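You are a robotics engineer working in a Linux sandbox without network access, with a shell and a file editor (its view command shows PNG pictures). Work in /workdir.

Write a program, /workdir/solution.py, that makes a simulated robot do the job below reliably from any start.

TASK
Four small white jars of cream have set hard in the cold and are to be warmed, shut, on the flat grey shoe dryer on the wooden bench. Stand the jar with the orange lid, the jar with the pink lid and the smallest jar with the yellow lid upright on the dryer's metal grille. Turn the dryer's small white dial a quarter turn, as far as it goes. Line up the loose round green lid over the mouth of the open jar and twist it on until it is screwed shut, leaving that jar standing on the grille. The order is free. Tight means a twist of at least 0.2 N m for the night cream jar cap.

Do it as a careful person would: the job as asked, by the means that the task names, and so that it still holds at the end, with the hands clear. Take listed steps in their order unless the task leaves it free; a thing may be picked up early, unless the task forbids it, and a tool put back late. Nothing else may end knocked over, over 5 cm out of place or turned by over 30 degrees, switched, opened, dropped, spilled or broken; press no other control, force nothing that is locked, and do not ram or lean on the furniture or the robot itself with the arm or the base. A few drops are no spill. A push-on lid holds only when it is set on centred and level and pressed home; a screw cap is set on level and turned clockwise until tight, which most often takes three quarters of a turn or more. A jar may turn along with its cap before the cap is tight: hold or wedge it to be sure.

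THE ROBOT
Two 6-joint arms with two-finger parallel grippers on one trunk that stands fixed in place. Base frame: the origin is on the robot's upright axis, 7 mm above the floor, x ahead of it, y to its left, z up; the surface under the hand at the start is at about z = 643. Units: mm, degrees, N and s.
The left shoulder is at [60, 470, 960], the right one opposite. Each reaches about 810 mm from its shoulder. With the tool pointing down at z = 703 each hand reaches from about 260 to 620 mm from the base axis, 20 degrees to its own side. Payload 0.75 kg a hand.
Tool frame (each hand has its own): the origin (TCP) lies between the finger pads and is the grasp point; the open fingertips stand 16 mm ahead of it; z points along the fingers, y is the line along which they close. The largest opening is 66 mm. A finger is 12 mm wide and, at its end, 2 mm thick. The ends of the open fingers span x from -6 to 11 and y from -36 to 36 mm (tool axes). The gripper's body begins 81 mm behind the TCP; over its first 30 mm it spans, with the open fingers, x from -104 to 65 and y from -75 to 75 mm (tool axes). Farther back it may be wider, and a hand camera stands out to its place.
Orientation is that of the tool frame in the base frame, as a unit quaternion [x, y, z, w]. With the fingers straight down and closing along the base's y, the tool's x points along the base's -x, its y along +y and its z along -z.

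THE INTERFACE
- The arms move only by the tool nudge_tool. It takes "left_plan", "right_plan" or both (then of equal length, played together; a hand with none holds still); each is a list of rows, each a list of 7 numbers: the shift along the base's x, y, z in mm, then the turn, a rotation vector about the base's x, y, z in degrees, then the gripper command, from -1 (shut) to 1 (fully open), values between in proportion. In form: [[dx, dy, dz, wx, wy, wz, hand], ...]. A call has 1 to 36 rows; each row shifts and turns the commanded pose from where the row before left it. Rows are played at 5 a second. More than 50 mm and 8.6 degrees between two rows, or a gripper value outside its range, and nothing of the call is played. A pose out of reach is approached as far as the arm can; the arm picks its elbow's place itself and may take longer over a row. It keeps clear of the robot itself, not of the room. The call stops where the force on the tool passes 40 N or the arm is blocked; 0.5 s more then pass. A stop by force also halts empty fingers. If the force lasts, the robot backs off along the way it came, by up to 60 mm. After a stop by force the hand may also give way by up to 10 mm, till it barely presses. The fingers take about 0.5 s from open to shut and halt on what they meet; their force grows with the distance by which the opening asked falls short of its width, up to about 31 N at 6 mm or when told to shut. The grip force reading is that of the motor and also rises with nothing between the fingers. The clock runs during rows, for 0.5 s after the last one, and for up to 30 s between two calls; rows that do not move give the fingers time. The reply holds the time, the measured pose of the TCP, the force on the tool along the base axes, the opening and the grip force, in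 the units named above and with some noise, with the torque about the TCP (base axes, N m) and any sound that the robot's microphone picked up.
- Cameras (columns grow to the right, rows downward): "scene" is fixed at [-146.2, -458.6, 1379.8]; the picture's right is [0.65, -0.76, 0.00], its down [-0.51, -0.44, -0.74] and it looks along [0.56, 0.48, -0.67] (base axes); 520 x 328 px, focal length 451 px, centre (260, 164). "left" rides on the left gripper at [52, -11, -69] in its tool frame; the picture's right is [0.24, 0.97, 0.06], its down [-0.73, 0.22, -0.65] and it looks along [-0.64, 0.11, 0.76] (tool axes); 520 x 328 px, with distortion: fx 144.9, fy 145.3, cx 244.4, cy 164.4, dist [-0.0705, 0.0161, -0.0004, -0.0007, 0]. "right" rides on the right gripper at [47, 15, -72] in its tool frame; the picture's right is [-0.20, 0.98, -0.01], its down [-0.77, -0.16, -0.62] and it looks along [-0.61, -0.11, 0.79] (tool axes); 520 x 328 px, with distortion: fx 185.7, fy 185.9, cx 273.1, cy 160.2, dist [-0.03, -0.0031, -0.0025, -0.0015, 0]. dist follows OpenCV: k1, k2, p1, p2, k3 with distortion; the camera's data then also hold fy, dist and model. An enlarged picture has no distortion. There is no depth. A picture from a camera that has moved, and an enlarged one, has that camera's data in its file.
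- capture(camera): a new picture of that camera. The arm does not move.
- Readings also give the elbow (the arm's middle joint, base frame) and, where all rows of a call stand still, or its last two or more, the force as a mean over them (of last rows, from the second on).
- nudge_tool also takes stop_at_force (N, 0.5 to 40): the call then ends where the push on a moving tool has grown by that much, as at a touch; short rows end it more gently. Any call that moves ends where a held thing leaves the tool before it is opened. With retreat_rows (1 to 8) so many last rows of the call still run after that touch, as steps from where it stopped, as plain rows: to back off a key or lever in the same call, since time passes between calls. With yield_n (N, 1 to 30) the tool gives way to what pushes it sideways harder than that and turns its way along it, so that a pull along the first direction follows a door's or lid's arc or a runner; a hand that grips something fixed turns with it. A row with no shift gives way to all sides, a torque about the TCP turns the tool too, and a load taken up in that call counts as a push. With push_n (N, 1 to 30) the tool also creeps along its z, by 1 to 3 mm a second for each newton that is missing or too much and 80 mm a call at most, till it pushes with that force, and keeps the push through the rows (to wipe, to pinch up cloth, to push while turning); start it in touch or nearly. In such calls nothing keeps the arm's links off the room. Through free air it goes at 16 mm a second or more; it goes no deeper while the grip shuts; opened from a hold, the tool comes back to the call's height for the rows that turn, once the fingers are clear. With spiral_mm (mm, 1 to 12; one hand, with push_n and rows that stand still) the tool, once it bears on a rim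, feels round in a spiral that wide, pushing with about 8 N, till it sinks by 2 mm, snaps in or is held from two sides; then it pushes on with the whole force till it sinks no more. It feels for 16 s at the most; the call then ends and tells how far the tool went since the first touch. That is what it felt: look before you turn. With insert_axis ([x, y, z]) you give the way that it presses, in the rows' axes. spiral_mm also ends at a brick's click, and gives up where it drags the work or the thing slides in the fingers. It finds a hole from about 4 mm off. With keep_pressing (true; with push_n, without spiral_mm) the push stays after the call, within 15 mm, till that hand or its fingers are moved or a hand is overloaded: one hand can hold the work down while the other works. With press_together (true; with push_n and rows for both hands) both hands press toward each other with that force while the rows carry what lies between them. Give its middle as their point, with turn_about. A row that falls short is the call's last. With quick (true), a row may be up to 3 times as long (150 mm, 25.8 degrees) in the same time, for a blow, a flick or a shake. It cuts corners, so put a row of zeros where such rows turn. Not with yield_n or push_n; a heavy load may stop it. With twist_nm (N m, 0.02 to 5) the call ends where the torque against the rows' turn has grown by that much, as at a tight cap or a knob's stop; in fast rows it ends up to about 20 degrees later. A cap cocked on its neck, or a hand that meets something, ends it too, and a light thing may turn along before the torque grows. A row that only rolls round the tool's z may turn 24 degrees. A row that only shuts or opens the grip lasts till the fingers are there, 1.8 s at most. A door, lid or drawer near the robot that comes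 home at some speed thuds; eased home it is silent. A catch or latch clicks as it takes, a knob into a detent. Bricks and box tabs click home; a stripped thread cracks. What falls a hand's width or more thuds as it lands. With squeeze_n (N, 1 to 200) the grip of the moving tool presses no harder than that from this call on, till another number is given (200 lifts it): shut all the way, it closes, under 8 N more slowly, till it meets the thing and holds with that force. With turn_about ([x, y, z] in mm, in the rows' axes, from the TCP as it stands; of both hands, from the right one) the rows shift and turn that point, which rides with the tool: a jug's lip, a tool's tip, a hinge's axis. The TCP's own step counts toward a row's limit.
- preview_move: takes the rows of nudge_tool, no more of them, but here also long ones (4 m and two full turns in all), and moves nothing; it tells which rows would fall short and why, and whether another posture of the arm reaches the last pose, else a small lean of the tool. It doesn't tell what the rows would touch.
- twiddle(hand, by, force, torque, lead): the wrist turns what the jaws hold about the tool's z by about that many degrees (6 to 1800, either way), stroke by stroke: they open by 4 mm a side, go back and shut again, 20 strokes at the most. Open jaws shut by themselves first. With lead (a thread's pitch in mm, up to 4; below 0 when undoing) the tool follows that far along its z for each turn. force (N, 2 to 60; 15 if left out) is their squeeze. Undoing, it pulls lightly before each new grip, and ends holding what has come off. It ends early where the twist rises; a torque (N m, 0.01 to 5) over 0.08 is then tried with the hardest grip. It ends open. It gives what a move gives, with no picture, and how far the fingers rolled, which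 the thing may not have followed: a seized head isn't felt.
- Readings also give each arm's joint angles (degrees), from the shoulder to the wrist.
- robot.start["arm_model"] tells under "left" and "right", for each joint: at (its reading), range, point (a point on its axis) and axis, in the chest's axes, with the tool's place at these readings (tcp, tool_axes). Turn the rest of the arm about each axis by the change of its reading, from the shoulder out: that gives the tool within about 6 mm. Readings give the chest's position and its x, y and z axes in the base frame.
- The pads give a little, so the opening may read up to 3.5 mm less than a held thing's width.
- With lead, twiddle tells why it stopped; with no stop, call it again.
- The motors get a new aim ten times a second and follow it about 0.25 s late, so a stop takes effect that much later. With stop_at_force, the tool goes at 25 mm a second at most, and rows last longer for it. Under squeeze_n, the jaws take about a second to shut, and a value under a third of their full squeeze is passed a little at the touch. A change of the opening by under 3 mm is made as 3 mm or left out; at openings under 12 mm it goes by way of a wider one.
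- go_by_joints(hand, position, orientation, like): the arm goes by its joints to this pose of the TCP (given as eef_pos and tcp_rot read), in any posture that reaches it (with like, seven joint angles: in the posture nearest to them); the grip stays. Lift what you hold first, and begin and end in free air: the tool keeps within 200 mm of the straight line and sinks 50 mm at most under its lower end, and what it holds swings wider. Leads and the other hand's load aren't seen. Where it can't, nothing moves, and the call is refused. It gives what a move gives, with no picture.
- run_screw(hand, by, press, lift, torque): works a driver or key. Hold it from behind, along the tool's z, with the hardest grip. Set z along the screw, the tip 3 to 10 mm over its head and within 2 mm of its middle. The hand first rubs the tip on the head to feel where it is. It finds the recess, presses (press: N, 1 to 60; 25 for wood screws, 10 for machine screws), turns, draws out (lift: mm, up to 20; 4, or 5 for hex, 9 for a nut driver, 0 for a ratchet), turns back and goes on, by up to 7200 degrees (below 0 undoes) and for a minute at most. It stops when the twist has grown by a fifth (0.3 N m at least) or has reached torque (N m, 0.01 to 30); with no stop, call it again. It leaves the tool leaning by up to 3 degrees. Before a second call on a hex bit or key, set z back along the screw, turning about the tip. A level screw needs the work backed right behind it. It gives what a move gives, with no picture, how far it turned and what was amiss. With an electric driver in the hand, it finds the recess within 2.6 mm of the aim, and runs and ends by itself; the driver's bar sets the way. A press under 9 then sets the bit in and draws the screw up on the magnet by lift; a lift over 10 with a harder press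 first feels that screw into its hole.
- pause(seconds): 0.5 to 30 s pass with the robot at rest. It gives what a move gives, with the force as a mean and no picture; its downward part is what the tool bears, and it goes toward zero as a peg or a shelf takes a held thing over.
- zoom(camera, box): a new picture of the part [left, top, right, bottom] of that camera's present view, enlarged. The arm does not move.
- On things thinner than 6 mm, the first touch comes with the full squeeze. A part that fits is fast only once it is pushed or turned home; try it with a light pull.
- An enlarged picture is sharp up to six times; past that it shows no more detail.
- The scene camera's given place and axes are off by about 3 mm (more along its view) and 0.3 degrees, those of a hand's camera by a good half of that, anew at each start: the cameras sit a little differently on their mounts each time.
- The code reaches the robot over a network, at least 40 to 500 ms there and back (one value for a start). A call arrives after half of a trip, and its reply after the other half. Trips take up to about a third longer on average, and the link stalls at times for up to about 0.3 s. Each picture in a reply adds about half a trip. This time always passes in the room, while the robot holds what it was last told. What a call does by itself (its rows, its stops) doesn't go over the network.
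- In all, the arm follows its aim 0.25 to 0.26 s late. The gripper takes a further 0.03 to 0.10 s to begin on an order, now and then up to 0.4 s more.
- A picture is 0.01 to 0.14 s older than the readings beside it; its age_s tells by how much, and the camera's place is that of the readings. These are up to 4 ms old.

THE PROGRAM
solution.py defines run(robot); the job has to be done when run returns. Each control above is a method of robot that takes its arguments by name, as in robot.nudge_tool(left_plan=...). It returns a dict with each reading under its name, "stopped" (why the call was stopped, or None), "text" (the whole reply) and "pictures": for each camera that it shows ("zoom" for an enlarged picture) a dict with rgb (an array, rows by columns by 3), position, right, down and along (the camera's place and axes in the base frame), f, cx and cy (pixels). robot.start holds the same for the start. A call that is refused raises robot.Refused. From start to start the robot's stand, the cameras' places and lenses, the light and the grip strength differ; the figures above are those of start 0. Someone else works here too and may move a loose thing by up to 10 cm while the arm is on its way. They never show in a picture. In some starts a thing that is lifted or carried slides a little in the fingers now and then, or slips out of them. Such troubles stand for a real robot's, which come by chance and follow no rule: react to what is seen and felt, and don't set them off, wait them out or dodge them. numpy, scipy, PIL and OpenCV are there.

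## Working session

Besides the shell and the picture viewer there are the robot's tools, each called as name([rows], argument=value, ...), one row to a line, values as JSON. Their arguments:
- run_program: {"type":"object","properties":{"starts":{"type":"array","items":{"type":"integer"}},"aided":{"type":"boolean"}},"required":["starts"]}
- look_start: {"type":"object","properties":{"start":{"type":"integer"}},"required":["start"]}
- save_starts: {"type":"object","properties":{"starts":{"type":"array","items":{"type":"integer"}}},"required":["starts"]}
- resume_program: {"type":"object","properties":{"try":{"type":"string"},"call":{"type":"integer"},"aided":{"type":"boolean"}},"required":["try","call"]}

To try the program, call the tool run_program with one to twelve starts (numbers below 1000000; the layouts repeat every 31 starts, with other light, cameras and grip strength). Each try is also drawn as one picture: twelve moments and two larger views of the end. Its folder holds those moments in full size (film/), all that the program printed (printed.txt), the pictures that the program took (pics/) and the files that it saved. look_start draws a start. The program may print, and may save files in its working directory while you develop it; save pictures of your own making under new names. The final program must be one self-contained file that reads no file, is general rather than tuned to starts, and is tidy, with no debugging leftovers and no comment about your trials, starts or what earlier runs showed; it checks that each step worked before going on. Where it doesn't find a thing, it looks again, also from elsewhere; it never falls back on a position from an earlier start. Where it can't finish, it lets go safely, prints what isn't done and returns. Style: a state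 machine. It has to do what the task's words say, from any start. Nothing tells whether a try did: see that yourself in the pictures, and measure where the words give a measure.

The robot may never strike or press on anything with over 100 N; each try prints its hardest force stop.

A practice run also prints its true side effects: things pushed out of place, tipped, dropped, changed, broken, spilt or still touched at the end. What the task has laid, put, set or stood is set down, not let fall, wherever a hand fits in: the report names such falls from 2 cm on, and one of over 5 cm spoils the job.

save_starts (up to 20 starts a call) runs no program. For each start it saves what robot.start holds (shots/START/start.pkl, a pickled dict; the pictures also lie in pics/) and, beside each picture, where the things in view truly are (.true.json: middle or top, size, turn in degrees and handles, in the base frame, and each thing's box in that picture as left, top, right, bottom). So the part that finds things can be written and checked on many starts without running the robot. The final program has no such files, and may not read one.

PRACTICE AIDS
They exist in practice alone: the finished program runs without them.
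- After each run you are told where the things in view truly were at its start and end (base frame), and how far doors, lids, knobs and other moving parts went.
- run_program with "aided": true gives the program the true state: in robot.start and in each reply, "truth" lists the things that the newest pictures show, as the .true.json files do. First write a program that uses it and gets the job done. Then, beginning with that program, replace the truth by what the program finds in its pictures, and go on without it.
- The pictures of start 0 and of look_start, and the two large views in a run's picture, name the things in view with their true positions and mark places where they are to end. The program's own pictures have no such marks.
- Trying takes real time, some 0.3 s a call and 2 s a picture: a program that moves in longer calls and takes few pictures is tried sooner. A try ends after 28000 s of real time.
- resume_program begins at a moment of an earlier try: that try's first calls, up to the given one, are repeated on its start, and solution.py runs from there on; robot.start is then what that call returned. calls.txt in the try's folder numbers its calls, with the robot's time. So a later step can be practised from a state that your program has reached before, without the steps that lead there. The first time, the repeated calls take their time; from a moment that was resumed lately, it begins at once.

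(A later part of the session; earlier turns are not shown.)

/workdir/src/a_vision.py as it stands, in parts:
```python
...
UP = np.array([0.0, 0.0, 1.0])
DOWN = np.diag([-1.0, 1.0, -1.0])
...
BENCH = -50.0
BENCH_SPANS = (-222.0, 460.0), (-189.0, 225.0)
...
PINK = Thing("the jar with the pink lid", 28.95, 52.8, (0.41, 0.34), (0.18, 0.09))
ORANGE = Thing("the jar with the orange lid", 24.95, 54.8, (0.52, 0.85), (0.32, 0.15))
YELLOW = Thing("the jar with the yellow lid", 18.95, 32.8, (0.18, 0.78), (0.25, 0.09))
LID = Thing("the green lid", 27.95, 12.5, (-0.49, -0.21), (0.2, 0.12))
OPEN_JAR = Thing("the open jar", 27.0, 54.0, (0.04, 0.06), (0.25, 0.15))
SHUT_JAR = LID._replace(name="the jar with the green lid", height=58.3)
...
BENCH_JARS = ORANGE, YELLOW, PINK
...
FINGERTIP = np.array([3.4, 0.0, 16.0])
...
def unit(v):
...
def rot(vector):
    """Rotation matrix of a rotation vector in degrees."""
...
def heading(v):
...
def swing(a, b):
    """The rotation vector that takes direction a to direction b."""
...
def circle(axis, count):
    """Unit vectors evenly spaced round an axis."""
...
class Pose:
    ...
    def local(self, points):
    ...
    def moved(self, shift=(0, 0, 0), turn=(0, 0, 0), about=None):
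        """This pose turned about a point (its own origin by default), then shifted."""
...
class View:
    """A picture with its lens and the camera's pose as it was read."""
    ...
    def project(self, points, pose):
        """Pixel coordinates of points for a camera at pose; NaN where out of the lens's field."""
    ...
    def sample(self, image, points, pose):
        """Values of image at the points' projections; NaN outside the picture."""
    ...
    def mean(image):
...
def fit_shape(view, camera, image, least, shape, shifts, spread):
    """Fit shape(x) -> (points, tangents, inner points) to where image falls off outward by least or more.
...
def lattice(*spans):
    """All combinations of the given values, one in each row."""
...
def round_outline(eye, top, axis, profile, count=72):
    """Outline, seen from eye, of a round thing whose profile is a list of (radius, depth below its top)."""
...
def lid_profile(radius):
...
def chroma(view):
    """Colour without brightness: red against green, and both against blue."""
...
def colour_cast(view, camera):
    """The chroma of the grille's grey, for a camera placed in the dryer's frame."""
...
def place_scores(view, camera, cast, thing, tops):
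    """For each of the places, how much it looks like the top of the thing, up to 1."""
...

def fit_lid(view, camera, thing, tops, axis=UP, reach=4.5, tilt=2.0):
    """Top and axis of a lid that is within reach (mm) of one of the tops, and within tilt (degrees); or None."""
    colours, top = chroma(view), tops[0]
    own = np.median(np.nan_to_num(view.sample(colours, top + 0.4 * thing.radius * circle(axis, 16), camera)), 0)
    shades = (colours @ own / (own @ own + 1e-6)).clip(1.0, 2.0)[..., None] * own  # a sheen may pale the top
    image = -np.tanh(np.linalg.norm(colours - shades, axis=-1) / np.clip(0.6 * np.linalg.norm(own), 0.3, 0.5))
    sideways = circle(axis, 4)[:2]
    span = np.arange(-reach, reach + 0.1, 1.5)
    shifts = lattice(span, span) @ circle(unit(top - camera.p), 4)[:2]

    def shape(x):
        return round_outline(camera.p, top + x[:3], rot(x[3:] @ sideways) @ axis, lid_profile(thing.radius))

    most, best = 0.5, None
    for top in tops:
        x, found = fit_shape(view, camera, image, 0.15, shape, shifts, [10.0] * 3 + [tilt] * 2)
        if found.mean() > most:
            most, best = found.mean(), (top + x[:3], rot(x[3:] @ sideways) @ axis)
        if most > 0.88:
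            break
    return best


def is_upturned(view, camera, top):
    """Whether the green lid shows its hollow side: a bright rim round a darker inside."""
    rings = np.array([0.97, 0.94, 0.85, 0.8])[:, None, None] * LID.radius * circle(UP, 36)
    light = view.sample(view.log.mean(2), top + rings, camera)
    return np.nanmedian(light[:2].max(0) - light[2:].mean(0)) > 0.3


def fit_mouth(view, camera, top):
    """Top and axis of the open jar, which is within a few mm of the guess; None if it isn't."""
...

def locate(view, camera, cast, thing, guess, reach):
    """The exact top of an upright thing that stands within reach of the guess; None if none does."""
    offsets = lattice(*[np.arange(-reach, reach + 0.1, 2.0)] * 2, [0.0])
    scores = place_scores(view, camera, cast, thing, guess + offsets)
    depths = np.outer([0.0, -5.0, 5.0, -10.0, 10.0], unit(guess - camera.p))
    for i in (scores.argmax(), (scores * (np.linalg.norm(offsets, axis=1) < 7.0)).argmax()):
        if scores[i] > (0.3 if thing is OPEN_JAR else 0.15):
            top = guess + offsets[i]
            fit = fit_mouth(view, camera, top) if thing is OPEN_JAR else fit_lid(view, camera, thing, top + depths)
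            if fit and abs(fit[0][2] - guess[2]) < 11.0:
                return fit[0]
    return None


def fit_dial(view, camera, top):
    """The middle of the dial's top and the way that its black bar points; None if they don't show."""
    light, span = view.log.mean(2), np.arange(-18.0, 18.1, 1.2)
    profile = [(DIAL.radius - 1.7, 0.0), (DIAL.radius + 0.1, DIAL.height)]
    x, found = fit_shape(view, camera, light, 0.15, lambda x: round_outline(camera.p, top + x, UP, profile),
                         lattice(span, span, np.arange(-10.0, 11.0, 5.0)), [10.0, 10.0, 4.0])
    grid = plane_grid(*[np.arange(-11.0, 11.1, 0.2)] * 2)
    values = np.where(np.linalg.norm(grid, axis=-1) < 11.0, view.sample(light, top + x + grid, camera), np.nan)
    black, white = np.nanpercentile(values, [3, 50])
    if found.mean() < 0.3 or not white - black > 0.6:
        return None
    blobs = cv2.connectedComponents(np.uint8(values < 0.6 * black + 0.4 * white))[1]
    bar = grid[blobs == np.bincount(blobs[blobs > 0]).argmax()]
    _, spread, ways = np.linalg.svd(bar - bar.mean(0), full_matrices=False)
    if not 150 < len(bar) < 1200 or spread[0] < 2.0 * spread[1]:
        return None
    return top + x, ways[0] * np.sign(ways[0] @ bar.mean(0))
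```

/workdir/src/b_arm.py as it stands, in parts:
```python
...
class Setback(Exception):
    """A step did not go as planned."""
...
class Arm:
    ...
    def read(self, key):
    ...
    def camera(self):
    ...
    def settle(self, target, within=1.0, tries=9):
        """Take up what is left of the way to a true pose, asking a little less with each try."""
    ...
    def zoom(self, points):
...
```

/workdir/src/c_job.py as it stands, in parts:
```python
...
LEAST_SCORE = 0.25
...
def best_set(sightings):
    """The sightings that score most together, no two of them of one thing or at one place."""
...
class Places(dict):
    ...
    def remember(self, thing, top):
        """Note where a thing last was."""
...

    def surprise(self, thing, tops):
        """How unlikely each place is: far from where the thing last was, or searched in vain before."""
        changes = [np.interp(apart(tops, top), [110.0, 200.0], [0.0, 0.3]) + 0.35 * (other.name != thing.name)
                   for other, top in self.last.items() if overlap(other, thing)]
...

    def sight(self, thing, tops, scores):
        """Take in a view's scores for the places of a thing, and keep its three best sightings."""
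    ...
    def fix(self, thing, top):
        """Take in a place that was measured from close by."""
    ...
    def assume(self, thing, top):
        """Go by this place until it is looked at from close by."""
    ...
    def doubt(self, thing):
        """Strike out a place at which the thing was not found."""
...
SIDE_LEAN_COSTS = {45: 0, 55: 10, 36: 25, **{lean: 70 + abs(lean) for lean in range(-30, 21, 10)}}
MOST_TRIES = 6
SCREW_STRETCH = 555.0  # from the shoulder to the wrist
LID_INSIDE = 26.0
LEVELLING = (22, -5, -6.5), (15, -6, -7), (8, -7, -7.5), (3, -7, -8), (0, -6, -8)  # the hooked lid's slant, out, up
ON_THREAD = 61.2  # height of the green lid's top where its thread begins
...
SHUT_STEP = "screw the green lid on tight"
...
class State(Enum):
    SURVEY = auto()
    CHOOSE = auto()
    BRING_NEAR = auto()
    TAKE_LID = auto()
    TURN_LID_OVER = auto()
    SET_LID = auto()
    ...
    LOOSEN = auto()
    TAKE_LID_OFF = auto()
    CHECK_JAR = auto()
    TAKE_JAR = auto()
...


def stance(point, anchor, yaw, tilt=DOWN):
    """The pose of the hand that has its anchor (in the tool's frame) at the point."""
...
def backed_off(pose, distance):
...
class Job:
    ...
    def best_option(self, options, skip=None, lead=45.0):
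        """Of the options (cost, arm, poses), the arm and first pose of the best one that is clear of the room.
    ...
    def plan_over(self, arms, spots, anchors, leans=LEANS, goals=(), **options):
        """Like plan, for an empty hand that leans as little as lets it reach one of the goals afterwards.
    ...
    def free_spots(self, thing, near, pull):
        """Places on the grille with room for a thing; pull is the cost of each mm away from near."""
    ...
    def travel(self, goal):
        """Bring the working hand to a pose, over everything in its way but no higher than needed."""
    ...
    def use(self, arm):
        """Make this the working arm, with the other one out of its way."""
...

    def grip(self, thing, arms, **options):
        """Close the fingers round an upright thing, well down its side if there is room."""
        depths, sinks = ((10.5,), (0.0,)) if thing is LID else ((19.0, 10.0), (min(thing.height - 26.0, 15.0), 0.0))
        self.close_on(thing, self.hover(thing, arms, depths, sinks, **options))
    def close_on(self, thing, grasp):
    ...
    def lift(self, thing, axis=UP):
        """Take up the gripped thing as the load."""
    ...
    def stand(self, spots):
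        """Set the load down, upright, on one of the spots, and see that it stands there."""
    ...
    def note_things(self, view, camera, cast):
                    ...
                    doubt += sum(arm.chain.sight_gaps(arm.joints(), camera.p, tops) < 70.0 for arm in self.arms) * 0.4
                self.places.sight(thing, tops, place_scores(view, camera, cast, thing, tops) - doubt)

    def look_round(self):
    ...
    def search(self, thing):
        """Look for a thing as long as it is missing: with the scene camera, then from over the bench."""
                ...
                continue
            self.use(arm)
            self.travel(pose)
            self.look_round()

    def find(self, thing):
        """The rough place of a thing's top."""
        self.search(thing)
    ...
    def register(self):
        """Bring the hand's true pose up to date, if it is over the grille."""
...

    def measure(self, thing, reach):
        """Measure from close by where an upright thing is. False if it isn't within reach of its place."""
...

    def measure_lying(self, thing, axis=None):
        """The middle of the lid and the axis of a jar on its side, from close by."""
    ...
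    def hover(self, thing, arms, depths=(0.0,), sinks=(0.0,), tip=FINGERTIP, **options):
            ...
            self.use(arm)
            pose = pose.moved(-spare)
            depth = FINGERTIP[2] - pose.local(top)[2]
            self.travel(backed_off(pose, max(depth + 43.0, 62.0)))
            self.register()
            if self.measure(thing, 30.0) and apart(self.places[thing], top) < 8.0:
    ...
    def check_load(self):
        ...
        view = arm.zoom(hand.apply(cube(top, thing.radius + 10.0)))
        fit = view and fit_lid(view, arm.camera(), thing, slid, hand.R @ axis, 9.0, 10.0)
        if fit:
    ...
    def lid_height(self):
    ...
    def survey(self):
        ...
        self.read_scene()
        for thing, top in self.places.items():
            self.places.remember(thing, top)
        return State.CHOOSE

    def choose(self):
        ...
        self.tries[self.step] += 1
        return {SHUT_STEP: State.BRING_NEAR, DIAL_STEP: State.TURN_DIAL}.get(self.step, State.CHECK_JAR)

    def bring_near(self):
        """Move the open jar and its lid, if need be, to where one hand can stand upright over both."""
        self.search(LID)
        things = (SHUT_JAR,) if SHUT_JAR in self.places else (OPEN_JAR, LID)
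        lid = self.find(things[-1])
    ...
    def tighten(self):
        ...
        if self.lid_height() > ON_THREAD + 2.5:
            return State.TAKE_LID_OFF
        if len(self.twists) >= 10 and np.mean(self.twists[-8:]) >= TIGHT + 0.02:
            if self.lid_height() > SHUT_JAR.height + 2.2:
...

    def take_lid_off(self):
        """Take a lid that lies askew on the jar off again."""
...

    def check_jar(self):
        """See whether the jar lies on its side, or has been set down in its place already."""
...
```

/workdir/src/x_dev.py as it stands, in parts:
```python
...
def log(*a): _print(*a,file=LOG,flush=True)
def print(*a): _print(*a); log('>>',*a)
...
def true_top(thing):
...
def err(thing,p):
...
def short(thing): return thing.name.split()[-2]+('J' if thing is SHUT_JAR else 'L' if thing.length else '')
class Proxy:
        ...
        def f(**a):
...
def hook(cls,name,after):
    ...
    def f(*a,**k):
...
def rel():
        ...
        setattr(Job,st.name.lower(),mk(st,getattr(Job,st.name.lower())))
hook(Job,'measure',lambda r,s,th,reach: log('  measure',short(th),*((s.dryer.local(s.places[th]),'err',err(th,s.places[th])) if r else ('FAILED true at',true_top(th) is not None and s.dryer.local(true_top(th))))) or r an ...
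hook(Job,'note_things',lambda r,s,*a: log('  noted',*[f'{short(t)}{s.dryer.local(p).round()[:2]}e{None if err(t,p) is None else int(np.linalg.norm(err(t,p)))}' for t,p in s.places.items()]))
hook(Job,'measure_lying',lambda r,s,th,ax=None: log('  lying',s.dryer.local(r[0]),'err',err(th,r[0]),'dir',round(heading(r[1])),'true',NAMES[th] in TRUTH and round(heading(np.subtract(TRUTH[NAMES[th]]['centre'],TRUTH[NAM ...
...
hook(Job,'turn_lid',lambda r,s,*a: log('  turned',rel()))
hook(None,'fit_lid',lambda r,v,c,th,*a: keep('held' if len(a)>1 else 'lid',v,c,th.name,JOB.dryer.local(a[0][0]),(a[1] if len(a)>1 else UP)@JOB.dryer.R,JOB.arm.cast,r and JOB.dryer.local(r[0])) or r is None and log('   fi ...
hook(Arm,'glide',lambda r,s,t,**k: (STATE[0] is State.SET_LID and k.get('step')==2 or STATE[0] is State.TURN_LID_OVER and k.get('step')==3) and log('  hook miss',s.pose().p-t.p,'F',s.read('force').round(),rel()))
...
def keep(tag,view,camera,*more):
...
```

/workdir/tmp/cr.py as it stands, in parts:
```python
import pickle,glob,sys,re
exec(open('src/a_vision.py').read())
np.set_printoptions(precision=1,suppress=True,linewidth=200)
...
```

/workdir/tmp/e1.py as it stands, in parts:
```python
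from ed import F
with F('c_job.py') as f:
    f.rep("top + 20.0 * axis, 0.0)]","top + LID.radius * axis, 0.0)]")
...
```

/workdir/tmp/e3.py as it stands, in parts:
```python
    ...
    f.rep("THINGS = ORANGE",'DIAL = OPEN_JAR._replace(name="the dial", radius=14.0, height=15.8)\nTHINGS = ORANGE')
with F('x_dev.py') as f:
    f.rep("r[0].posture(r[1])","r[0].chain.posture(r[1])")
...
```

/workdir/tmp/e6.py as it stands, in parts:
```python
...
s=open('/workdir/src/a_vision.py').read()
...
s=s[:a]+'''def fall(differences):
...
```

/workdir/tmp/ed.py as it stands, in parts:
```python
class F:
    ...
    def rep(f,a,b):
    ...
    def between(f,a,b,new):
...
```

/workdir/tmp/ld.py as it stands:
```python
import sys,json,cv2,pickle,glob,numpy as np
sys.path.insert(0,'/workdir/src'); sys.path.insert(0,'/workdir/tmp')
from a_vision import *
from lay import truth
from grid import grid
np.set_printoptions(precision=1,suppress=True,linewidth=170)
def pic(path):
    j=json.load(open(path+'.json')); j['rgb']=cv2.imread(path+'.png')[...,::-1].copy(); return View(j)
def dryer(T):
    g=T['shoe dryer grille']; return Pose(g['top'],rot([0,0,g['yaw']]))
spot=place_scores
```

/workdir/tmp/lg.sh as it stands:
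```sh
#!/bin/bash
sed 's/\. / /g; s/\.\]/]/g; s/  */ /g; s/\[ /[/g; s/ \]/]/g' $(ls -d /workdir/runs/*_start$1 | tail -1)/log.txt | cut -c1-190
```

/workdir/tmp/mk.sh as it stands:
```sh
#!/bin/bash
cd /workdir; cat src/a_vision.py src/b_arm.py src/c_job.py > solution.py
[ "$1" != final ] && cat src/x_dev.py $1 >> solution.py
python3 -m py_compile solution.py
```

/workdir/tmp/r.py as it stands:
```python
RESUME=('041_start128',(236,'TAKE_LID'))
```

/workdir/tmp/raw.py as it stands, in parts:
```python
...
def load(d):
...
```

View /workdir/tmp/g.png

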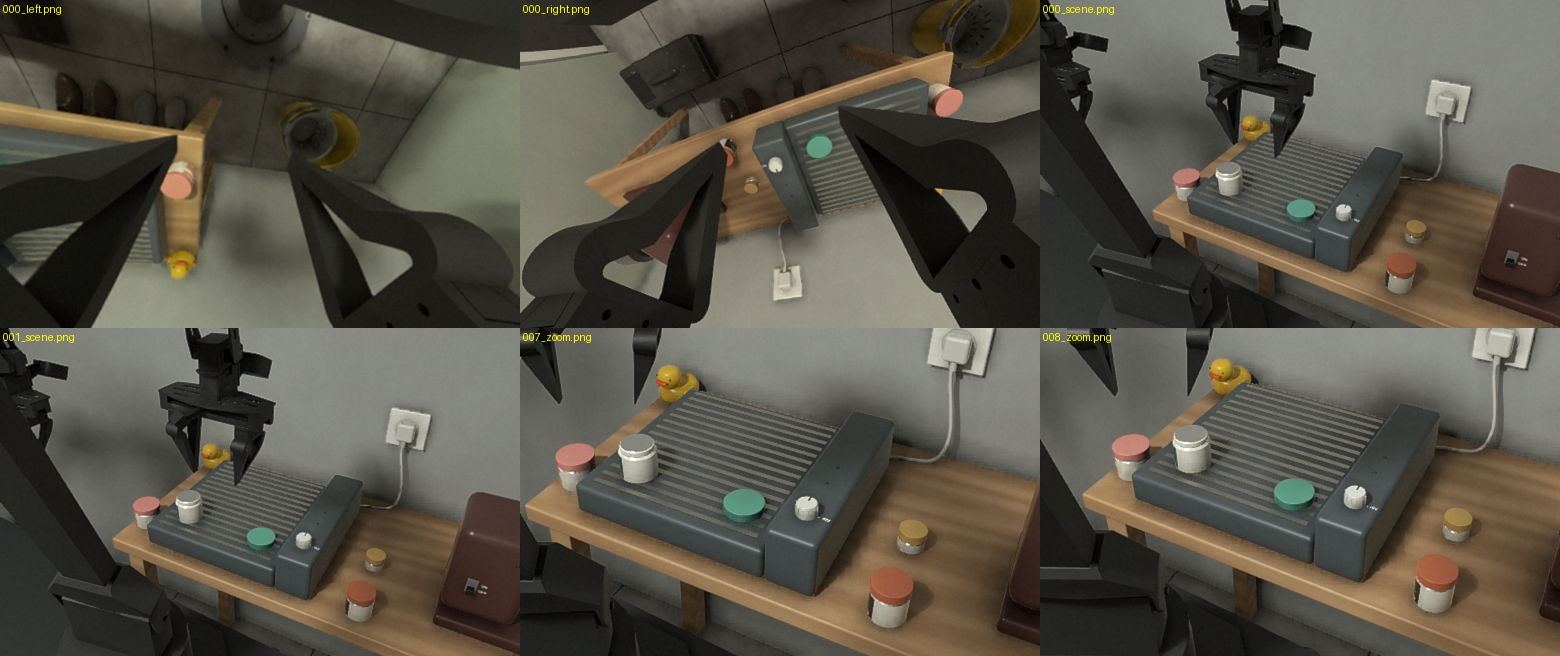

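```bash
cd /workdir; cat tmp/t13.py; ls tmp; grep -l TAKE_LID_OFF runs/*/log.txt; ls runs/*/data.pkl | wc -l; ls shots | wc -l; du -sh runs; cat tmp/rs.sh
```

```text
from ld import *
for r in sorted(sum([glob.glob(f'/workdir/runs/{g}_*') for g in sys.argv[1:]],[])):
    try: d=[d for d in pickle.load(open(r+'/data.pkl','rb')) if d['tag']=='note'][0]
    except Exception as e: continue
    v=View(d['pic']); tops=np.array([90,-95,12.5])+lattice(np.arange(-30,31.),np.arange(-30,31.),[0])
    fit=search_grille(v,v.pose.moved([10,15,5]),np.zeros(3),np.array([30.0, 30.0, 30.0, 0.1, 0.1, 10.0]),0.0,90.0); c=fit[0].moved([0,-20*miscount(v,fit[0]),0])
    s=spot(v,c,d['more'][0],LID,tops); w=(s-s.max()+.1).clip(0); e=w@tops/w.sum()-[90,-95,12.5]
    print(r.split('/')[-1][9:],'%.2f'%((c.p[0]-130)/c.p[2]),e[:2].round(),fit[2],end=' ; ')
a_vision_old.py
a_vision_v2.py
awb.py
b_arm_old.py
c_job_old.py
c_job_v3.py
col.pkl
col.py
cr.py
dbg.py
e1.py
e2.py
e3.py
e4.py
e5.py
e6.py
ed.py
ev1.pkl
ev1.py
ev2.py
fake.py
final_046.py
fing.py
fing2.py
g.png
g1.png
grid.py
he.py
jm.py
kin.py
lay.py
ld.py
lg.sh
m0.png
m1.png
m2.png
main.py
mk.sh
ml.png
mont.py
mouth.pkl
mr.png
mv.py
ov.py
p.py
pl.py
q.py
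r.py
raw.py
raw2.py
raw3.py
reach2.py
rect.py
rs.sh
scenes.pkl
show.py
show2.py
sil.py
sl.py
sm.sh
stiff.py
t1.py
t10.py
t11.py
t12.py
t13.py
t14.py
t15.py
t16.py
t17.py
t18.py
t19.py
t2.py
t20.py
t3.py
t4.py
t5.py
t6.py
t7.py
t8.py
t9.py
tab.py
tab2.py
tw.py
tw2.py
tw3.py
twohand_keep.py
x1.py
x2.py
x3.py
x_dev_old.py
yaw.py
113
80
4.8G	runs
#!/bin/bash
cd /workdir; echo "RESUME=('$1',($2,'$3'))" > tmp/r.py; [ -n "$4" ] && echo "$4" >> tmp/r.py; bash tmp/mk.sh tmp/r.py
```

```bash
cd /workdir; cat > tmp/u1.py <<'E'
from ld import *
out=[]
for r in sorted(glob.glob('/workdir/runs/*')):
    try: D=pickle.load(open(r+'/data.pkl','rb')); d=[d for d in D if d['tag']=='note'][0]
    except Exception as e: continue
    T=d['truth']
    if 'shoe dryer grille' not in T or 'lip balm jar cap' not in T: continue
    if np.linalg.norm(d['pic']['position'])<500: continue
    y=dryer(T).local(T['lip balm jar cap']['centre'])
    if y[0]<230: continue
    out.append((r.split('/')[-1],d))
pickle.dump(out,open('/workdir/tmp/notes.pkl','wb')); print(len(out))
E
python3 tmp/u1.py
cat > tmp/u2.py <<'E'
from ld import *
import a_vision
NAMES={PINK:'face cream jar cap',ORANGE:'chest rub jar cap',YELLOW:'lip balm jar cap'}
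def places(thing):
    p=lattice(*(np.arange(*s,3.0) for s in BENCH_SPANS),[0.0]); on=(np.abs(p[:,0]-35)<185)&(np.abs(p[:,1])<160)
    p[:,2]=np.where(on,0,BENCH)+thing.height; ok=~on|(p[:,0]<150-.8*thing.radius); return p[ok],.25*on[ok]
if len(sys.argv)>1: exec(open(sys.argv[1]).read(),vars(a_vision))
N=pickle.load(open('/workdir/tmp/notes.pkl','rb')); seen=set()
N=[(r,d) for r,d in N[::-1] if r[4:] not in seen and not seen.add(r[4:])]
for th in (YELLOW,ORANGE,PINK):
    R=[]
    for r,d in N:
        v=View(d['pic']); T=d['truth']
        if NAMES[th] not in T: continue
        t=dryer(T).local(T[NAMES[th]]['centre']); P,db=places(th); s=a_vision.place_scores(v,v.pose,d['more'][0],th,P)-db
        dist=np.linalg.norm((P-t)[:,:2],axis=1); f=np.where(dist>40,s,-1)
        R.append((s[dist<12].max()-f.max(),r[9:],s[dist<12].max(),f.max(),P[f.argmax()][:2]))
    R.sort(key=lambda x:x[0]); print(th.name,len(R),'true pct',np.percentile([x[2] for x in R],[0,5,25,50])*100,'false pct',np.percentile([x[3] for x in R],[50,75,95,100])*100)
    print('; '.join('%s %.2f/%.2f %s'%x[1:] for x in R[:8]))
E
time python3 tmp/u2.py
```

```text
81
the jar with the yellow lid 66 true pct [ 0.  48.3 64.  75.9] false pct [35.3 49.2 67.6 75.6]
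21 0.00/0.41 [-171.  186.]; 45 0.00/0.18 [-180.   81.]; 111 0.54/0.70 [-189.  138.]; 18 0.62/0.76 [-189.  138.]; 203 0.48/0.54 [-186.  204.]; 136 0.73/0.71 [-204.  -57.]; 20 0.42/0.40 [-201.  153.]; 30 0.66/0.61 [-183.  177.]
the jar with the orange lid 66 true pct [ 0.  50.1 65.5 81.5] false pct [34.9 40.3 47.  61. ]
45 0.00/0.31 [-192. -114.]; 21 0.28/0.33 [-186. -111.]; 107 0.68/0.61 [-171. -114.]; 3 0.58/0.49 [-189. -120.]; 20 0.50/0.40 [282. -18.]; 116 0.55/0.43 [285. -18.]; 22 0.60/0.45 [270. -24.]; 43 0.60/0.45 [267.  -3.]
the jar with the pink lid 63 true pct [43.5 58.8 71.2 77.3] false pct [44.8 61.1 66.  67.8]
118 0.47/0.66 [ -93. -159.]; 119 0.54/0.58 [ -96. -147.]; 107 0.43/0.44 [423. -12.]; 20 0.61/0.58 [ 291. -123.]; 203 0.72/0.63 [ 309. -138.]; 25 0.73/0.56 [-147. -135.]; 113 0.70/0.52 [-147. -102.]; 108 0.63/0.42 [-147. -111.]
real	0m7.961s
user	0m7.214s
sys	0m0.970s
```

```bash
cd /workdir; cat > tmp/u3.py <<'E'
from ld import *
NAMES={PINK:'face cream jar cap',ORANGE:'chest rub jar cap',YELLOW:'lip balm jar cap'}
def places(thing):
    p=lattice(*(np.arange(*s,3.0) for s in BENCH_SPANS),[0.0]); on=(np.abs(p[:,0]-35)<185)&(np.abs(p[:,1])<160)
    p[:,2]=np.where(on,0,BENCH)+thing.height; ok=~on|(p[:,0]<150-.8*thing.radius); return p[ok],.25*on[ok]
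N=pickle.load(open('/workdir/tmp/notes.pkl','rb')); seen=set()
N=[(r,d) for r,d in N[::-1] if r[4:] not in seen and not seen.add(r[4:])]
for th in (YELLOW,):
    F={0:[],1:[]}; crops={0:[],1:[]}
    for r,d in N:
        v=View(d['pic']); T=d['truth']; cast=d['more'][0]; c=v.pose
        t=dryer(T).local(T[NAMES[th]]['centre']); P,db=places(th); s=place_scores(v,c,cast,th,P)-db
        dist=np.linalg.norm((P-t)[:,:2],axis=1); col=chroma(v)-cast.astype(np.float32); L=v.log.mean(2)
        for k,m in ((1,dist<12),(0,dist>40)):
            i=np.where(m,s,-1).argmax()
            if s[i]<.25 and k==0: continue
            a=circle(UP,20); disc=P[i]+np.vstack([a*.8,a[::2]*.45])*th.radius
            own=np.median(v.sample(col,disc,c),0); l=v.sample(L,disc,c)
            near=a[(c.p-P[i])@a.T>.3*np.linalg.norm((c.p-P[i])[:2])]
            body=np.vstack([P[i]+near*(th.radius-2)-UP*z for z in np.linspace(18,th.height-2,4)])
            bc=np.linalg.norm(v.sample(col,body,c),axis=1); bb=v.sample(v.log,body,c)[:,2]-np.median(v.sample(v.log,disc,c)[:,0])
            F[k].append([s[i],*own,np.percentile(np.abs(l-np.median(l)),75),np.nanmedian(bc),np.nanpercentile(bb,75)])
            px=v.project(P[i],c); h=45*v.f[0]/c.local(P[i])[2]
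            im=cv2.resize(cv2.getRectSubPix(v.rgb,(int(2*h),int(2*h)),tuple(px)),(120,120)); cv2.putText(im,'%s %.2f'%(r[9:],s[i]),(2,12),0,.4,(255,255,0)); crops[k].append((s[i],im))
    for k in F: print(k,len(F[k]),'score own own uneven bodychroma bodyblue\n',(np.nanpercentile(F[k],[0,5,25,50,75,95,100],axis=0).T*100).round())
    a=[x[1] for x in sorted(crops[1],key=lambda x:x[0])[:20]]+[x[1] for x in sorted(crops[0],key=lambda x:-x[0])[:20]]
    cv2.imwrite('/workdir/tmp/g.png',np.vstack([np.hstack(a[i:i+10]) for i in range(0,40,10)])[...,::-1])
E
python3 tmp/u3.py
```

```text
0 55 score own own uneven bodychroma bodyblue
 [[  25.   27.   33.   39.   52.   70.   76.]
 [  12.   15.   18.   21.   23.   25.   28.]
 [  38.   45.   82.   91.  101.  114.  122.]
 [   4.    5.   15.   20.   27.   39.   50.]
 [   2.    3.    5.   10.   91.  123.  128.]
 [-155. -129.  -85.  -51.  -32.   -2.   79.]]
1 66 score own own uneven bodychroma bodyblue
 [[   0.   48.   64.   76.   86.   92.   93.]
 [   1.   16.   18.   20.   22.   27.   31.]
 [  -3.   57.   70.   76.   85.   93.   98.]
 [   1.    2.    3.    4.    5.    8.   23.]
 [   4.    6.   10.   18.   32.   48.   58.]
 [-132. -109.  -89.  -70.  -41.  -25.   18.]]
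```

View /workdir/tmp/g.png

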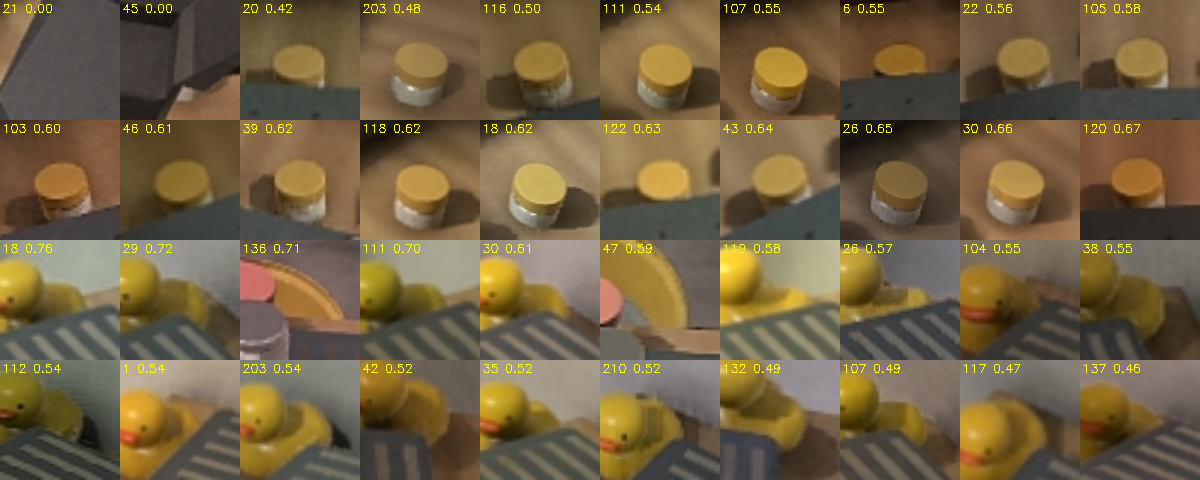

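```bash
cd /workdir; cat > tmp/u4.py <<'E'
from ld import *
NAMES={PINK:'face cream jar cap',ORANGE:'chest rub jar cap',YELLOW:'lip balm jar cap',LID:'night cream jar cap'}
F={}
for r in sorted(glob.glob('/workdir/runs/04*')+glob.glob('/workdir/runs/03*')):
    try: D=pickle.load(open(r+'/data.pkl','rb'))
    except Exception as e: continue
    for d in D:
        if d['tag'] not in('note','calib'): continue
        if d['tag']=='calib' and d['more'][0]<0.2: continue
        T=d['truth']; v=View(d['pic']); c=v.pose; cast=d['more'][0] if d['tag']=='note' else colour_cast(v,c); L=v.log.mean(2)
        if 'shoe dryer grille' not in T: continue
        for th in NAMES:
            if NAMES[th] not in T: continue
            t=dryer(T).local(T[NAMES[th]]['centre'])+UP*6.25; P=t+lattice(*[np.arange(-9,10,3.)]*2,[0]); s=place_scores(v,c,cast,th,P); i=s.argmax()
            if s[i]<.3: continue
            a=circle(UP,20); disc=P[i]+np.vstack([a*.8,a[::2]*.45])*th.radius; l=v.sample(L,disc,c)
            F.setdefault((np.linalg.norm(c.p)>500,th.name),[]).append(np.percentile(np.abs(l-np.median(l)),75))
for k in sorted(F): print(k,len(F[k]),np.nanpercentile(F[k],[25,50,75,90,95,100])*100)
E
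python3 tmp/u4.py
```

```text
(np.False_, 'the green lid') 172 [  1.7   3.   13.7  28.3  54.6 133.3]
(np.False_, 'the jar with the orange lid') 102 [  2.3   3.9   8.6  19.9  37.7 106.6]
(np.False_, 'the jar with the pink lid') 183 [  2.    2.9   7.7  43.7 106.9 133. ]
(np.False_, 'the jar with the yellow lid') 133 [  2.    4.3   8.3  24.1  60.6 130.3]
(np.True_, 'the green lid') 369 [  1.5   1.8   2.6   5.2  12.6 111.7]
(np.True_, 'the jar with the orange lid') 394 [ 2.2  2.7  3.5  9.6 17.2 61.5]
(np.True_, 'the jar with the pink lid') 388 [  1.6   2.2   3.2   7.2  28.1 110.6]
(np.True_, 'the jar with the yellow lid') 375 [ 2.7  3.5  4.3  5.8  7.4 67.4]
```

```bash
cd /workdir; grep -H "left the tool\|slipped out" runs/*/printed.txt | sed 's/runs\///; s/\/printed.txt//; s/; the commanded.*//; s/stopped in row//' | cut -c1-120; cat tmp/mv.py; cat tmp/ed.py; cat tmp/sm.sh
```

```text
017_start2:SCREW:  8 (right hand): the held thing left the tool
017_start2:RECOVER: the green lid has slipped out
035_start13:STAND_JAR:  5 (left hand): the held thing left the tool
035_start13:RECOVER: the jar with the pink lid has slipped out
035_start25:STAND_JAR:  5 (right hand): the held thing left the tool
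035_start25:RECOVER: the jar with the pink lid has slipped out
035_start30:STAND_JAR:  6 (right hand): the held thing left the tool
035_start30:RECOVER: the jar with the orange lid has slipped out
036_start30:RECOVER: the jar with the orange lid has slipped out
036_start30:STAND_JAR:  8 (right hand): the held thing left the tool
036_start30:RECOVER: the jar with the orange lid has slipped out
038_start113:STAND_JAR:  5 (right hand): the held thing left the tool
038_start113:RECOVER: the jar with the orange lid has slipped out
038_start113:STAND_JAR:  7 (right hand): the held thing left the tool
038_start113:RECOVER: the jar with the orange lid has slipped out
039_start125:BRING_NEAR:  4 (right hand): the held thing left the tool
039_start125:RECOVER: the open jar has slipped out
039_start126:RECOVER:  1 (right hand): the held thing left the tool
039_start126:RECOVER: the green lid has slipped out
039_start126:STAND_JAR:  5 (right hand): the held thing left the tool
039_start126:RECOVER: the jar with the yellow lid has slipped out
039_start126:STAND_JAR:  4 (left hand): the held thing left the tool
039_start126:RECOVER: the jar with the pink lid has slipped out
039_start128:STAND_JAR:  1 (right hand): the held thing left the tool
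039_start128:RECOVER: the jar with the orange lid has slipped out
039_start129:BRING_NEAR:  5 (left hand): the held thing left the tool
039_start129:RECOVER: the open jar has slipped out
041_start128:SET_LID:  2 (right hand): the held thing left the tool
041_start128:RECOVER: the green lid has slipped out
046_start210:SET_LID:  3 (right hand): the held thing left the tool
046_start210:RECOVER: the green lid has slipped out

RNG=None; SHIFTED=set()
def shift_belief(j,thing):
    global RNG
    RNG=RNG or np.random.default_rng(int(abs(j.dryer.p[0])*100))
    if thing in SHIFTED or thing not in j.places: return
    SHIFTED.add(thing); top=j.places[thing]; tops=j.standing_places(thing)[0]
    L=j.dryer.local(tops); d=apart(tops,top)
    ok=(d>40)&(d<100)&(abs(tops[:,2]-top[2])<15)&(L[:,1]>-135)&((L[:,0]>290)&(L[:,0]<350)|(L[:,0]<-190)&(L[:,0]>-215)|(abs(L[:,0])<95))
    for t,p in j.places.items():
        if t is not thing: ok&=apart(tops,p)>70
    if ok.any():
        new=tops[RNG.choice(np.flatnonzero(ok))]
        j.places.revise(lambda s:s.top is top,[s._replace(top=new) for s in j.places.sightings if s.top is top]); log('  SHIFT',short(thing),j.dryer.local(top).round(),j.dryer.local(new).round())
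_hover=Job.hover; _set=Job.set_lid
def hover(s,thing,*a,**k): shift_belief(s,thing); return _hover(s,thing,*a,**k)
def set_lid(s): shift_belief(s,OPEN_JAR); return _set(s)
Job.hover=hover; Job.set_lid=set_lid
class F:
    def __init__(f,p): f.p='/workdir/src/'+p; f.s=open(f.p).read()
    def __enter__(f): return f
    def __exit__(f,e,*a):
        if e is None: open(f.p,'w').write(f.s)
    def rep(f,a,b):
        assert f.s.count(a)==1,(f.s.count(a),a)
        f.s=f.s.replace(a,b)
    def between(f,a,b,new):
        assert f.s.count(a)==1,(f.s.count(a),a)
        i=f.s.index(a); j=f.s.index(b,i+1) if b else len(f.s); f.s=f.s[:i]+new+f.s[j:]
#!/bin/bash
# anomalies of a run
for d in /workdir/runs/$1_*; do h=$(grep 'hook miss' $d/log.txt | tail -1 | grep -o 'rel [0-9]*' | cut -c5-); echo "# $(basename $d) travel $(grep 'turned\|stroke ' $d/log.txt | grep -o 'rel [0-9]*' | cut -c5- | awk -v h=$h '{printf "%d ",($1-h+360)%360}') insp $(grep '  inspect' $d/log.txt | awk '{printf "%s ",$3}')"; grep "weak\|FAILED\|failed\|MOVED\|STOP\|^>>" $d/log.txt | grep -v "lid takes\|dial stands at 9\|dial stands at 89\|stroke ends" | tr -s ' ' | cut -c1-${2:-130} | head -${3:-8}; done
```

```bash
cd /workdir; cp -r src src_bak3; cd tmp; python3 - <<'E'
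from ed import F
with F('a_vision.py') as f:
    f.rep('''def fit_lid(view, camera, thing, tops, axis=UP, reach=4.5, tilt=2.0):
    """Top and axis of a lid that is within reach (mm) of one of the tops, and within tilt (degrees); or None."""
    colours, top = chroma(view), tops[0]
''','''def flatness(view, camera, thing, tops):
    """From 0.5 to 1: how evenly each place is lit, as a flat lid is and a curved thing of its colour is not."""
    disc = np.vstack([circle(UP, 20) * 0.8, circle(UP, 10) * 0.45]) * thing.radius
    light = np.nan_to_num(view.sample(view.log.mean(2), tops[:, None] + disc, camera))
    spread = np.percentile(np.abs(light - np.median(light, 1, keepdims=True)), 75, axis=1)
    return np.interp(spread, [0.07, 0.16], [1.0, 0.5])


def fit_lid(view, camera, thing, tops, axes, reach, tilt):
    """Top and axis of a lid within reach (mm) of one of the tops and tilt (degrees) of one of the axes; or None."""
    colours, top, axis = chroma(view), tops[0], axes[0]
''')
    f.rep('''    sideways = circle(axis, 4)[:2]
''','')
    f.between('''    def shape(x):
        return round_outline(camera.p, top + x[:3], rot''','''def is_upturned''','''    def placed(x):
        return top + x[:3], rot(x[3:] @ circle(axis, 4)[:2]) @ axis

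    def shape(x):
        return round_outline(camera.p, *placed(x), lid_profile(thing.radius))

    most, best = 0.5, None
    for top, axis in itertools.product(tops, axes):
        x, found = fit_shape(view, camera, image, 0.15, shape, shifts, [10.0] * 3 + [tilt] * 2)
        if found.mean() > most:
            most, best = found.mean(), placed(x)
        if most > 0.88:
            break
    return best


''')
    f.between('def locate(','def fit_dial','''def locate(view, camera, cast, thing, guess, reach, axes):
    """The exact top and axis of a thing within reach of the guess, and near one of the axes; None if there is none."""
    offsets = lattice(*[np.arange(-reach, reach + 0.1, 2.0)] * 2, [0.0])
    scores = place_scores(view, camera, cast, thing, guess + offsets)
    depths = np.outer([0.0, -5.0, 5.0, -10.0, 10.0], unit(guess - camera.p))
    for i in (scores.argmax(), (scores * (np.linalg.norm(offsets, axis=1) < 7.0)).argmax()):
        top, tilt = guess + offsets[i], 2.0 if len(axes) == 1 else 10.0
        if thing is OPEN_JAR:
            fit = scores[i] > 0.3 and fit_mouth(view, camera, top)
        else:
            fit = scores[i] > 0.15 and fit_lid(view, camera, thing, top + depths, axes, 4.5, tilt)
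        if fit and abs(fit[0][2] - guess[2]) < 11.0:
            return fit
    return None


''')
with F('c_job.py') as f:
    f.rep('''MOST_TRIES = 6
''','''LID_AXES = [UP, *(rot(slant * way) @ UP for slant in (9, 18, 27) for way in circle(UP, slant * 2 // 3))]
MOST_TRIES = 6
''')
    f.rep('''    BRING_NEAR = auto()
''','''    FREE_LID = auto()
    BRING_NEAR = auto()
''')
    f.rep('''    TAKE_LID_OFF = auto()
''','')
    f.rep('''    def surprise(self''','''    def remember_clear(self):
        """Note where the clearly sighted things are."""
        self.last.update({s.thing: s.top for s in best_set(self.sightings) if s.score > 0.45})

    def surprise(self''')
    f.rep('''        for thing, top in self.places.items():
            self.places.remember(thing, top)
''','''        self.places.remember_clear()
''')
    f.rep('''    def grip(self''','''    def approach(self, arm, pose, distance):
        """Make an arm the working one, and bring its hand to so far short of a pose."""
        self.use(arm)
        self.travel(backed_off(pose, distance))
        self.register()

    def grip(self''')
    f.rep('''depths, sinks = ((10.5,), (0.0,)) if thing is LID else ((19.0, 10.0), (min(thing.height - 26.0, 15.0), 0.0))''',
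          '''depths, sinks = ([LID_GRIP], [0.0]) if thing is LID else ([19.0, 10.0], [min(thing.height - 26.0, 15.0), 0.0])''')
    f.rep('''LID_INSIDE = 26.0
''','''LID_GRIP = 10.5  # how far the fingertips reach down the green lid's side
LID_INSIDE = 26.0
''')
    f.rep('''                self.places.sight(thing, tops, place_scores(view, camera, cast, thing, tops) - doubt)
''','''                scores = place_scores(view, camera, cast, thing, tops)
                if thing in BENCH_JARS:
                    likely = np.argsort(-scores)[:2000]
                    scores[likely] *= flatness(view, camera, thing, tops[likely])
                self.places.sight(thing, tops, scores - doubt)
''')
    f.between('    def measure(self','    def measure_lying','''    def measure(self, thing, reach, axes=(UP,)):
        """The top and axis of a standing thing, from close by. None if it isn't within reach of its place."""
        arm, guess = self.arm, self.places[thing]
        view = arm.zoom(guess + lattice(*[[-thing.radius - reach, thing.radius + reach]] * 2, [-20.0, 5.0]))
        fit = view and locate(view, arm.camera(), arm.zoom_cast, thing, guess, reach, axes)
        if fit:
            self.places.fix(thing, fit[0])
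        else:
            self.places.doubt(thing)
            self.upset.add(thing)
            self.look_round()
        return fit

''')
    f.rep('''            self.use(arm)
            pose = pose.moved(-spare)
            depth = FINGERTIP[2] - pose.local(top)[2]
            self.travel(backed_off(pose, max(depth + 43.0, 62.0)))
            self.register()
''','''            pose = pose.moved(-spare)
            depth = FINGERTIP[2] - pose.local(top)[2]
            self.approach(arm, pose, max(depth + 43.0, 62.0))
''')
    f.rep('thing, slid, hand.R @ axis, 9.0, 10.0)','thing, slid, [hand.R @ axis], 9.0, 10.0)')
    f.rep('''{SHUT_STEP: State.BRING_NEAR,''','''{SHUT_STEP: State.FREE_LID,''')
    f.rep('''    def bring_near(self):
        """Move the open jar and its lid, if need be, to where one hand can stand upright over both."""
        self.search(LID)
''','''    def free_lid(self):
        """If the lid lies askew on the jar, take it off by its two level sides and lay it on the grille."""
        self.search(LID)
        if SHUT_JAR not in self.places:
            return State.BRING_NEAR

        def look_from(arm, pose, reach, axes):
            self.approach(arm, pose, 40.0)
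            fit = self.measure(SHUT_JAR, reach, axes)
            if not fit:
                raise Setback("the lid does not lie on the jar, as it seemed to")
            return fit

        aside = self.plan_over(self.arms, [(self.places[SHUT_JAR], 0.0)], [(-80.0, 0.0, 15.0)], skip=SHUT_JAR)
        top, axis = look_from(*aside, 30.0, LID_AXES)
        if np.linalg.norm(swing(axis, UP)) < 6.0 and self.lid_height() < ON_THREAD + 2.5:
            return State.BRING_NEAR
        manners = itertools.product(self.arms, (0.0, 180.0), range(-20, 21, 10), range(-20, 21, 10))
        arm, grasp = self.best_option([(abs(turn) + 2.0 * abs(lean), arm,
                                        [stance(top, FINGERTIP - LID_GRIP * UP, heading(axis) + way + turn,
                                                rot([0, lean, 0]) @ DOWN)]) for arm, way, turn, lean in manners], SHUT_JAR)
        grasp = grasp.moved(look_from(arm, grasp, 8.0, [axis])[0] - top)
        arm.settle(backed_off(grasp, 20.0))
        self.close_on(LID, grasp)
        self.places.fix(LID, self.places[SHUT_JAR])
        self.lift(LID, axis)
        self.places.assume(OPEN_JAR, np.r_[top[:2] - 25.0 * axis[:2], self.dryer.p[2] + OPEN_JAR.height])
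        self.stand(self.free_spots(LID, top, 0.1))
        return State.BRING_NEAR

    def bring_near(self):
        """Move the open jar and its lid, if need be, to where one hand can stand upright over both."""
''')
    f.rep('''            return State.TAKE_LID_OFF
''','''            raise Setback("the lid lies askew on the jar")
''')
    f.between('    def take_lid_off','    def check_jar','')
    f.rep('''            self.use(arm)
            self.travel(backed_off(pose, 55.0))
            self.register()
''','''            self.approach(arm, pose, 55.0)
''')
    f.rep('''        self.use(arm)
        self.travel(backed_off(pose, 45.0))
        self.register()
''','''        self.approach(arm, pose, 45.0)
''')
with F('x_dev.py') as f:
    f.between("hook(Job,'measure',","hook(Job,'note_things'","""hook(Job,'measure',lambda r,s,th,reach,ax=None: log('  measure',short(th),*((s.dryer.local(s.places[th]),'err',err(th,s.places[th]),*(('axis',r[1]@s.dryer.R*57,rel()) if ax else ())) if r else ('FAILED true at',true_top(th) is not None and s.dryer.local(true_top(th)),rel() if ax else ''))))
""")
    f.rep("keep('held' if len(a)>1 else 'lid',v,c,th.name,JOB.dryer.local(a[0][0]),(a[1] if len(a)>1 else UP)@JOB.dryer.R","keep('held' if a[2]>5 else 'lid',v,c,th.name,JOB.dryer.local(a[0][0]),(r[1] if r else a[1][0])@JOB.dryer.R")
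E
cd ..; cat > tmp/v.py <<'E'
_ps=place_scores
def place_scores(view,camera,cast,thing,tops):
    scores=_ps(view,camera,cast,thing,tops); likely = np.argsort(-scores)[:2000]
    scores[likely] *= flatness(view, camera, thing, tops[likely]); return scores
E
python3 tmp/u2.py tmp/v.py; bash tmp/lg.sh 210 | grep "==" | head
```

```text
the jar with the yellow lid 66 true pct [ 0.  43.5 64.  75.9] false pct [27.  33.  44.8 70.7]
21 0.00/0.27 [-177.  189.]; 45 0.00/0.16 [-186.  -51.]; 136 0.73/0.71 [-204.  -57.]; 107 0.33/0.30 [-165.  177.]; 20 0.42/0.29 [-177.  126.]; 47 0.76/0.59 [-222.  -51.]; 111 0.54/0.36 [-210. -174.]; 203 0.48/0.27 [-186.  204.]
the jar with the orange lid 66 true pct [ 0.  31.8 65.5 81.5] false pct [28.9 32.1 44.8 61. ]
45 0.00/0.31 [-192. -114.]; 21 0.14/0.33 [-186. -111.]; 111 0.26/0.30 [339. -30.]; 18 0.24/0.18 [339. -33.]; 107 0.68/0.61 [-171. -114.]; 20 0.50/0.25 [282. -72.]; 3 0.51/0.24 [-189. -120.]; 203 0.51/0.22 [300. -36.]
the jar with the pink lid 63 true pct [32.5 44.2 69.5 76.7] false pct [36.9 61.1 65.8 67.8]
118 0.47/0.66 [ -93. -159.]; 119 0.54/0.58 [ -96. -147.]; 107 0.43/0.44 [423. -12.]; 126 0.32/0.31 [426.   6.]; 20 0.61/0.58 [ 291. -123.]; 3 0.41/0.36 [459.   9.]; 203 0.72/0.63 [ 309. -138.]; 25 0.73/0.56 [-147. -135.]sed: can't read /workdir/runs/048_start210/log.txt: No such file or directory
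```

```bash
cd /workdir; sed -i 's/for th in (YELLOW,ORANGE,PINK)/for th in (YELLOW,)/' tmp/u2.py; for v in "0.8 0.45 0.07 0.16" "0.65 0.35 0.05 0.12" "0.65 0.35 0.045 0.09" "0.55 0.3 0.04 0.09"; do set -- $v; cp tmp/v.py tmp/v2.py; cat >> tmp/v2.py <<E
def flatness(view, camera, thing, tops):
    disc = np.vstack([circle(UP, 20) * $1, circle(UP, 10) * $2]) * thing.radius
    light = np.nan_to_num(view.sample(view.log.mean(2), tops[:, None] + disc, camera))
    spread = np.percentile(np.abs(light - np.median(light, 1, keepdims=True)), 75, axis=1)
    return np.interp(spread, [$3, $4], [1.0, 0.5])
E
echo $v; python3 tmp/u2.py tmp/v2.py; done; grep "==" runs/047_start210/log.txt | head -8
```

```text
0.8 0.45 0.07 0.16
the jar with the yellow lid 66 true pct [ 0.  43.5 64.  75.9] false pct [27.  33.  44.8 70.7]
21 0.00/0.27 [-177.  189.]; 45 0.00/0.16 [-186.  -51.]; 136 0.73/0.71 [-204.  -57.]; 107 0.33/0.30 [-165.  177.]; 20 0.42/0.29 [-177.  126.]; 47 0.76/0.59 [-222.  -51.]; 111 0.54/0.36 [-210. -174.]; 203 0.48/0.27 [-186.  204.]
0.65 0.35 0.05 0.12
the jar with the yellow lid 66 true pct [ 0.  48.3 64.  75.9] false pct [26.3 32.  49.7 70.7]
21 0.00/0.27 [-174.  192.]; 45 0.00/0.16 [-186.  -51.]; 136 0.73/0.71 [-204.  -57.]; 20 0.42/0.27 [-171.  123.]; 47 0.76/0.59 [-222.  -51.]; 111 0.54/0.37 [-210. -174.]; 104 0.72/0.51 [-216.  162.]; 203 0.48/0.27 [-186.  204.]
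0.65 0.35 0.045 0.09
the jar with the yellow lid 66 true pct [ 0.  48.3 64.  75.9] false pct [24.9 31.5 45.7 70.7]
21 0.00/0.20 [-174.  192.]; 45 0.00/0.16 [-186.  -51.]; 136 0.73/0.71 [-204.  -57.]; 47 0.76/0.59 [-222.  -51.]; 20 0.42/0.25 [-171.  123.]; 111 0.54/0.35 [-189.  138.]; 203 0.48/0.27 [-186.  204.]; 104 0.72/0.47 [-216.  162.]
0.55 0.3 0.04 0.09
the jar with the yellow lid 66 true pct [ 0.  48.3 64.  75.9] false pct [25.2 33.2 48.2 70.7]
21 0.00/0.26 [-177.  189.]; 45 0.00/0.16 [-186.  -51.]; 136 0.73/0.71 [-204.  -57.]; 47 0.76/0.59 [-222.  -51.]; 20 0.42/0.25 [-171.  123.]; 104 0.72/0.53 [-216.  162.]; 111 0.54/0.35 [-189.  138.]; 203 0.48/0.28 [-171.  198.]
== SURVEY call 0 t 0 cpu 1
== BRING_NEAR call 10 t 11.3 cpu 1
== TAKE_LID call 75 t 105.4 cpu 5
== SET_LID call 91 t 126.5 cpu 6
== SCREW call 112 t 156.3 cpu 6
== TIGHTEN call 123 t 179.6 cpu 6
== TIGHTEN call 150 t 232.6 cpu 7
== TIGHTEN call 176 t 279.2 cpu 8
```

```bash
cd /workdir/tmp; python3 - <<'E'
from ed import F
with F('a_vision.py') as f:
    f.rep("disc = np.vstack([circle(UP, 20) * 0.8, circle(UP, 10) * 0.45]) * thing.radius","disc = np.vstack([circle(UP, 20) * 0.65, circle(UP, 10) * 0.35]) * thing.radius")
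    f.rep("[0.07, 0.16]","[0.045, 0.09]")
with F('c_job.py') as f:
    f.rep("if thing in BENCH_JARS:\n","if thing is YELLOW:  # toys and buckets are as yellow\n")
    f.rep('''        """Note where the clearly sighted things are."""
        self.last.update({s.thing: s.top for s in best_set(self.sightings) if s.score > 0.45})
''','''        """Note where the things are whose best sighting has no close rival."""
        for best in best_set(self.sightings):
            rivals = [s.score for s in self.sightings if s.thing is best.thing and s is not best]
            if best.score > max(rivals, default=LEAST_SCORE) + 0.2:
                self.last[best.thing] = best.top
''')
E
cd ..; bash tmp/rs.sh 047_start210 91 SET_LID "
_restore=restore
def restore(robot):
    _restore(robot); j=JOB; a=j.arm; a.aim=a.read_pose(); a.lag=np.zeros(6); a.opening=66.; j.load=None; j.note_home(); j.note_fall(LID,j.places[OPEN_JAR]); j.survey=lambda: State.CHOOSE
    Job.check_jar=lambda s: State.END
"
```

```text
(no output)
```

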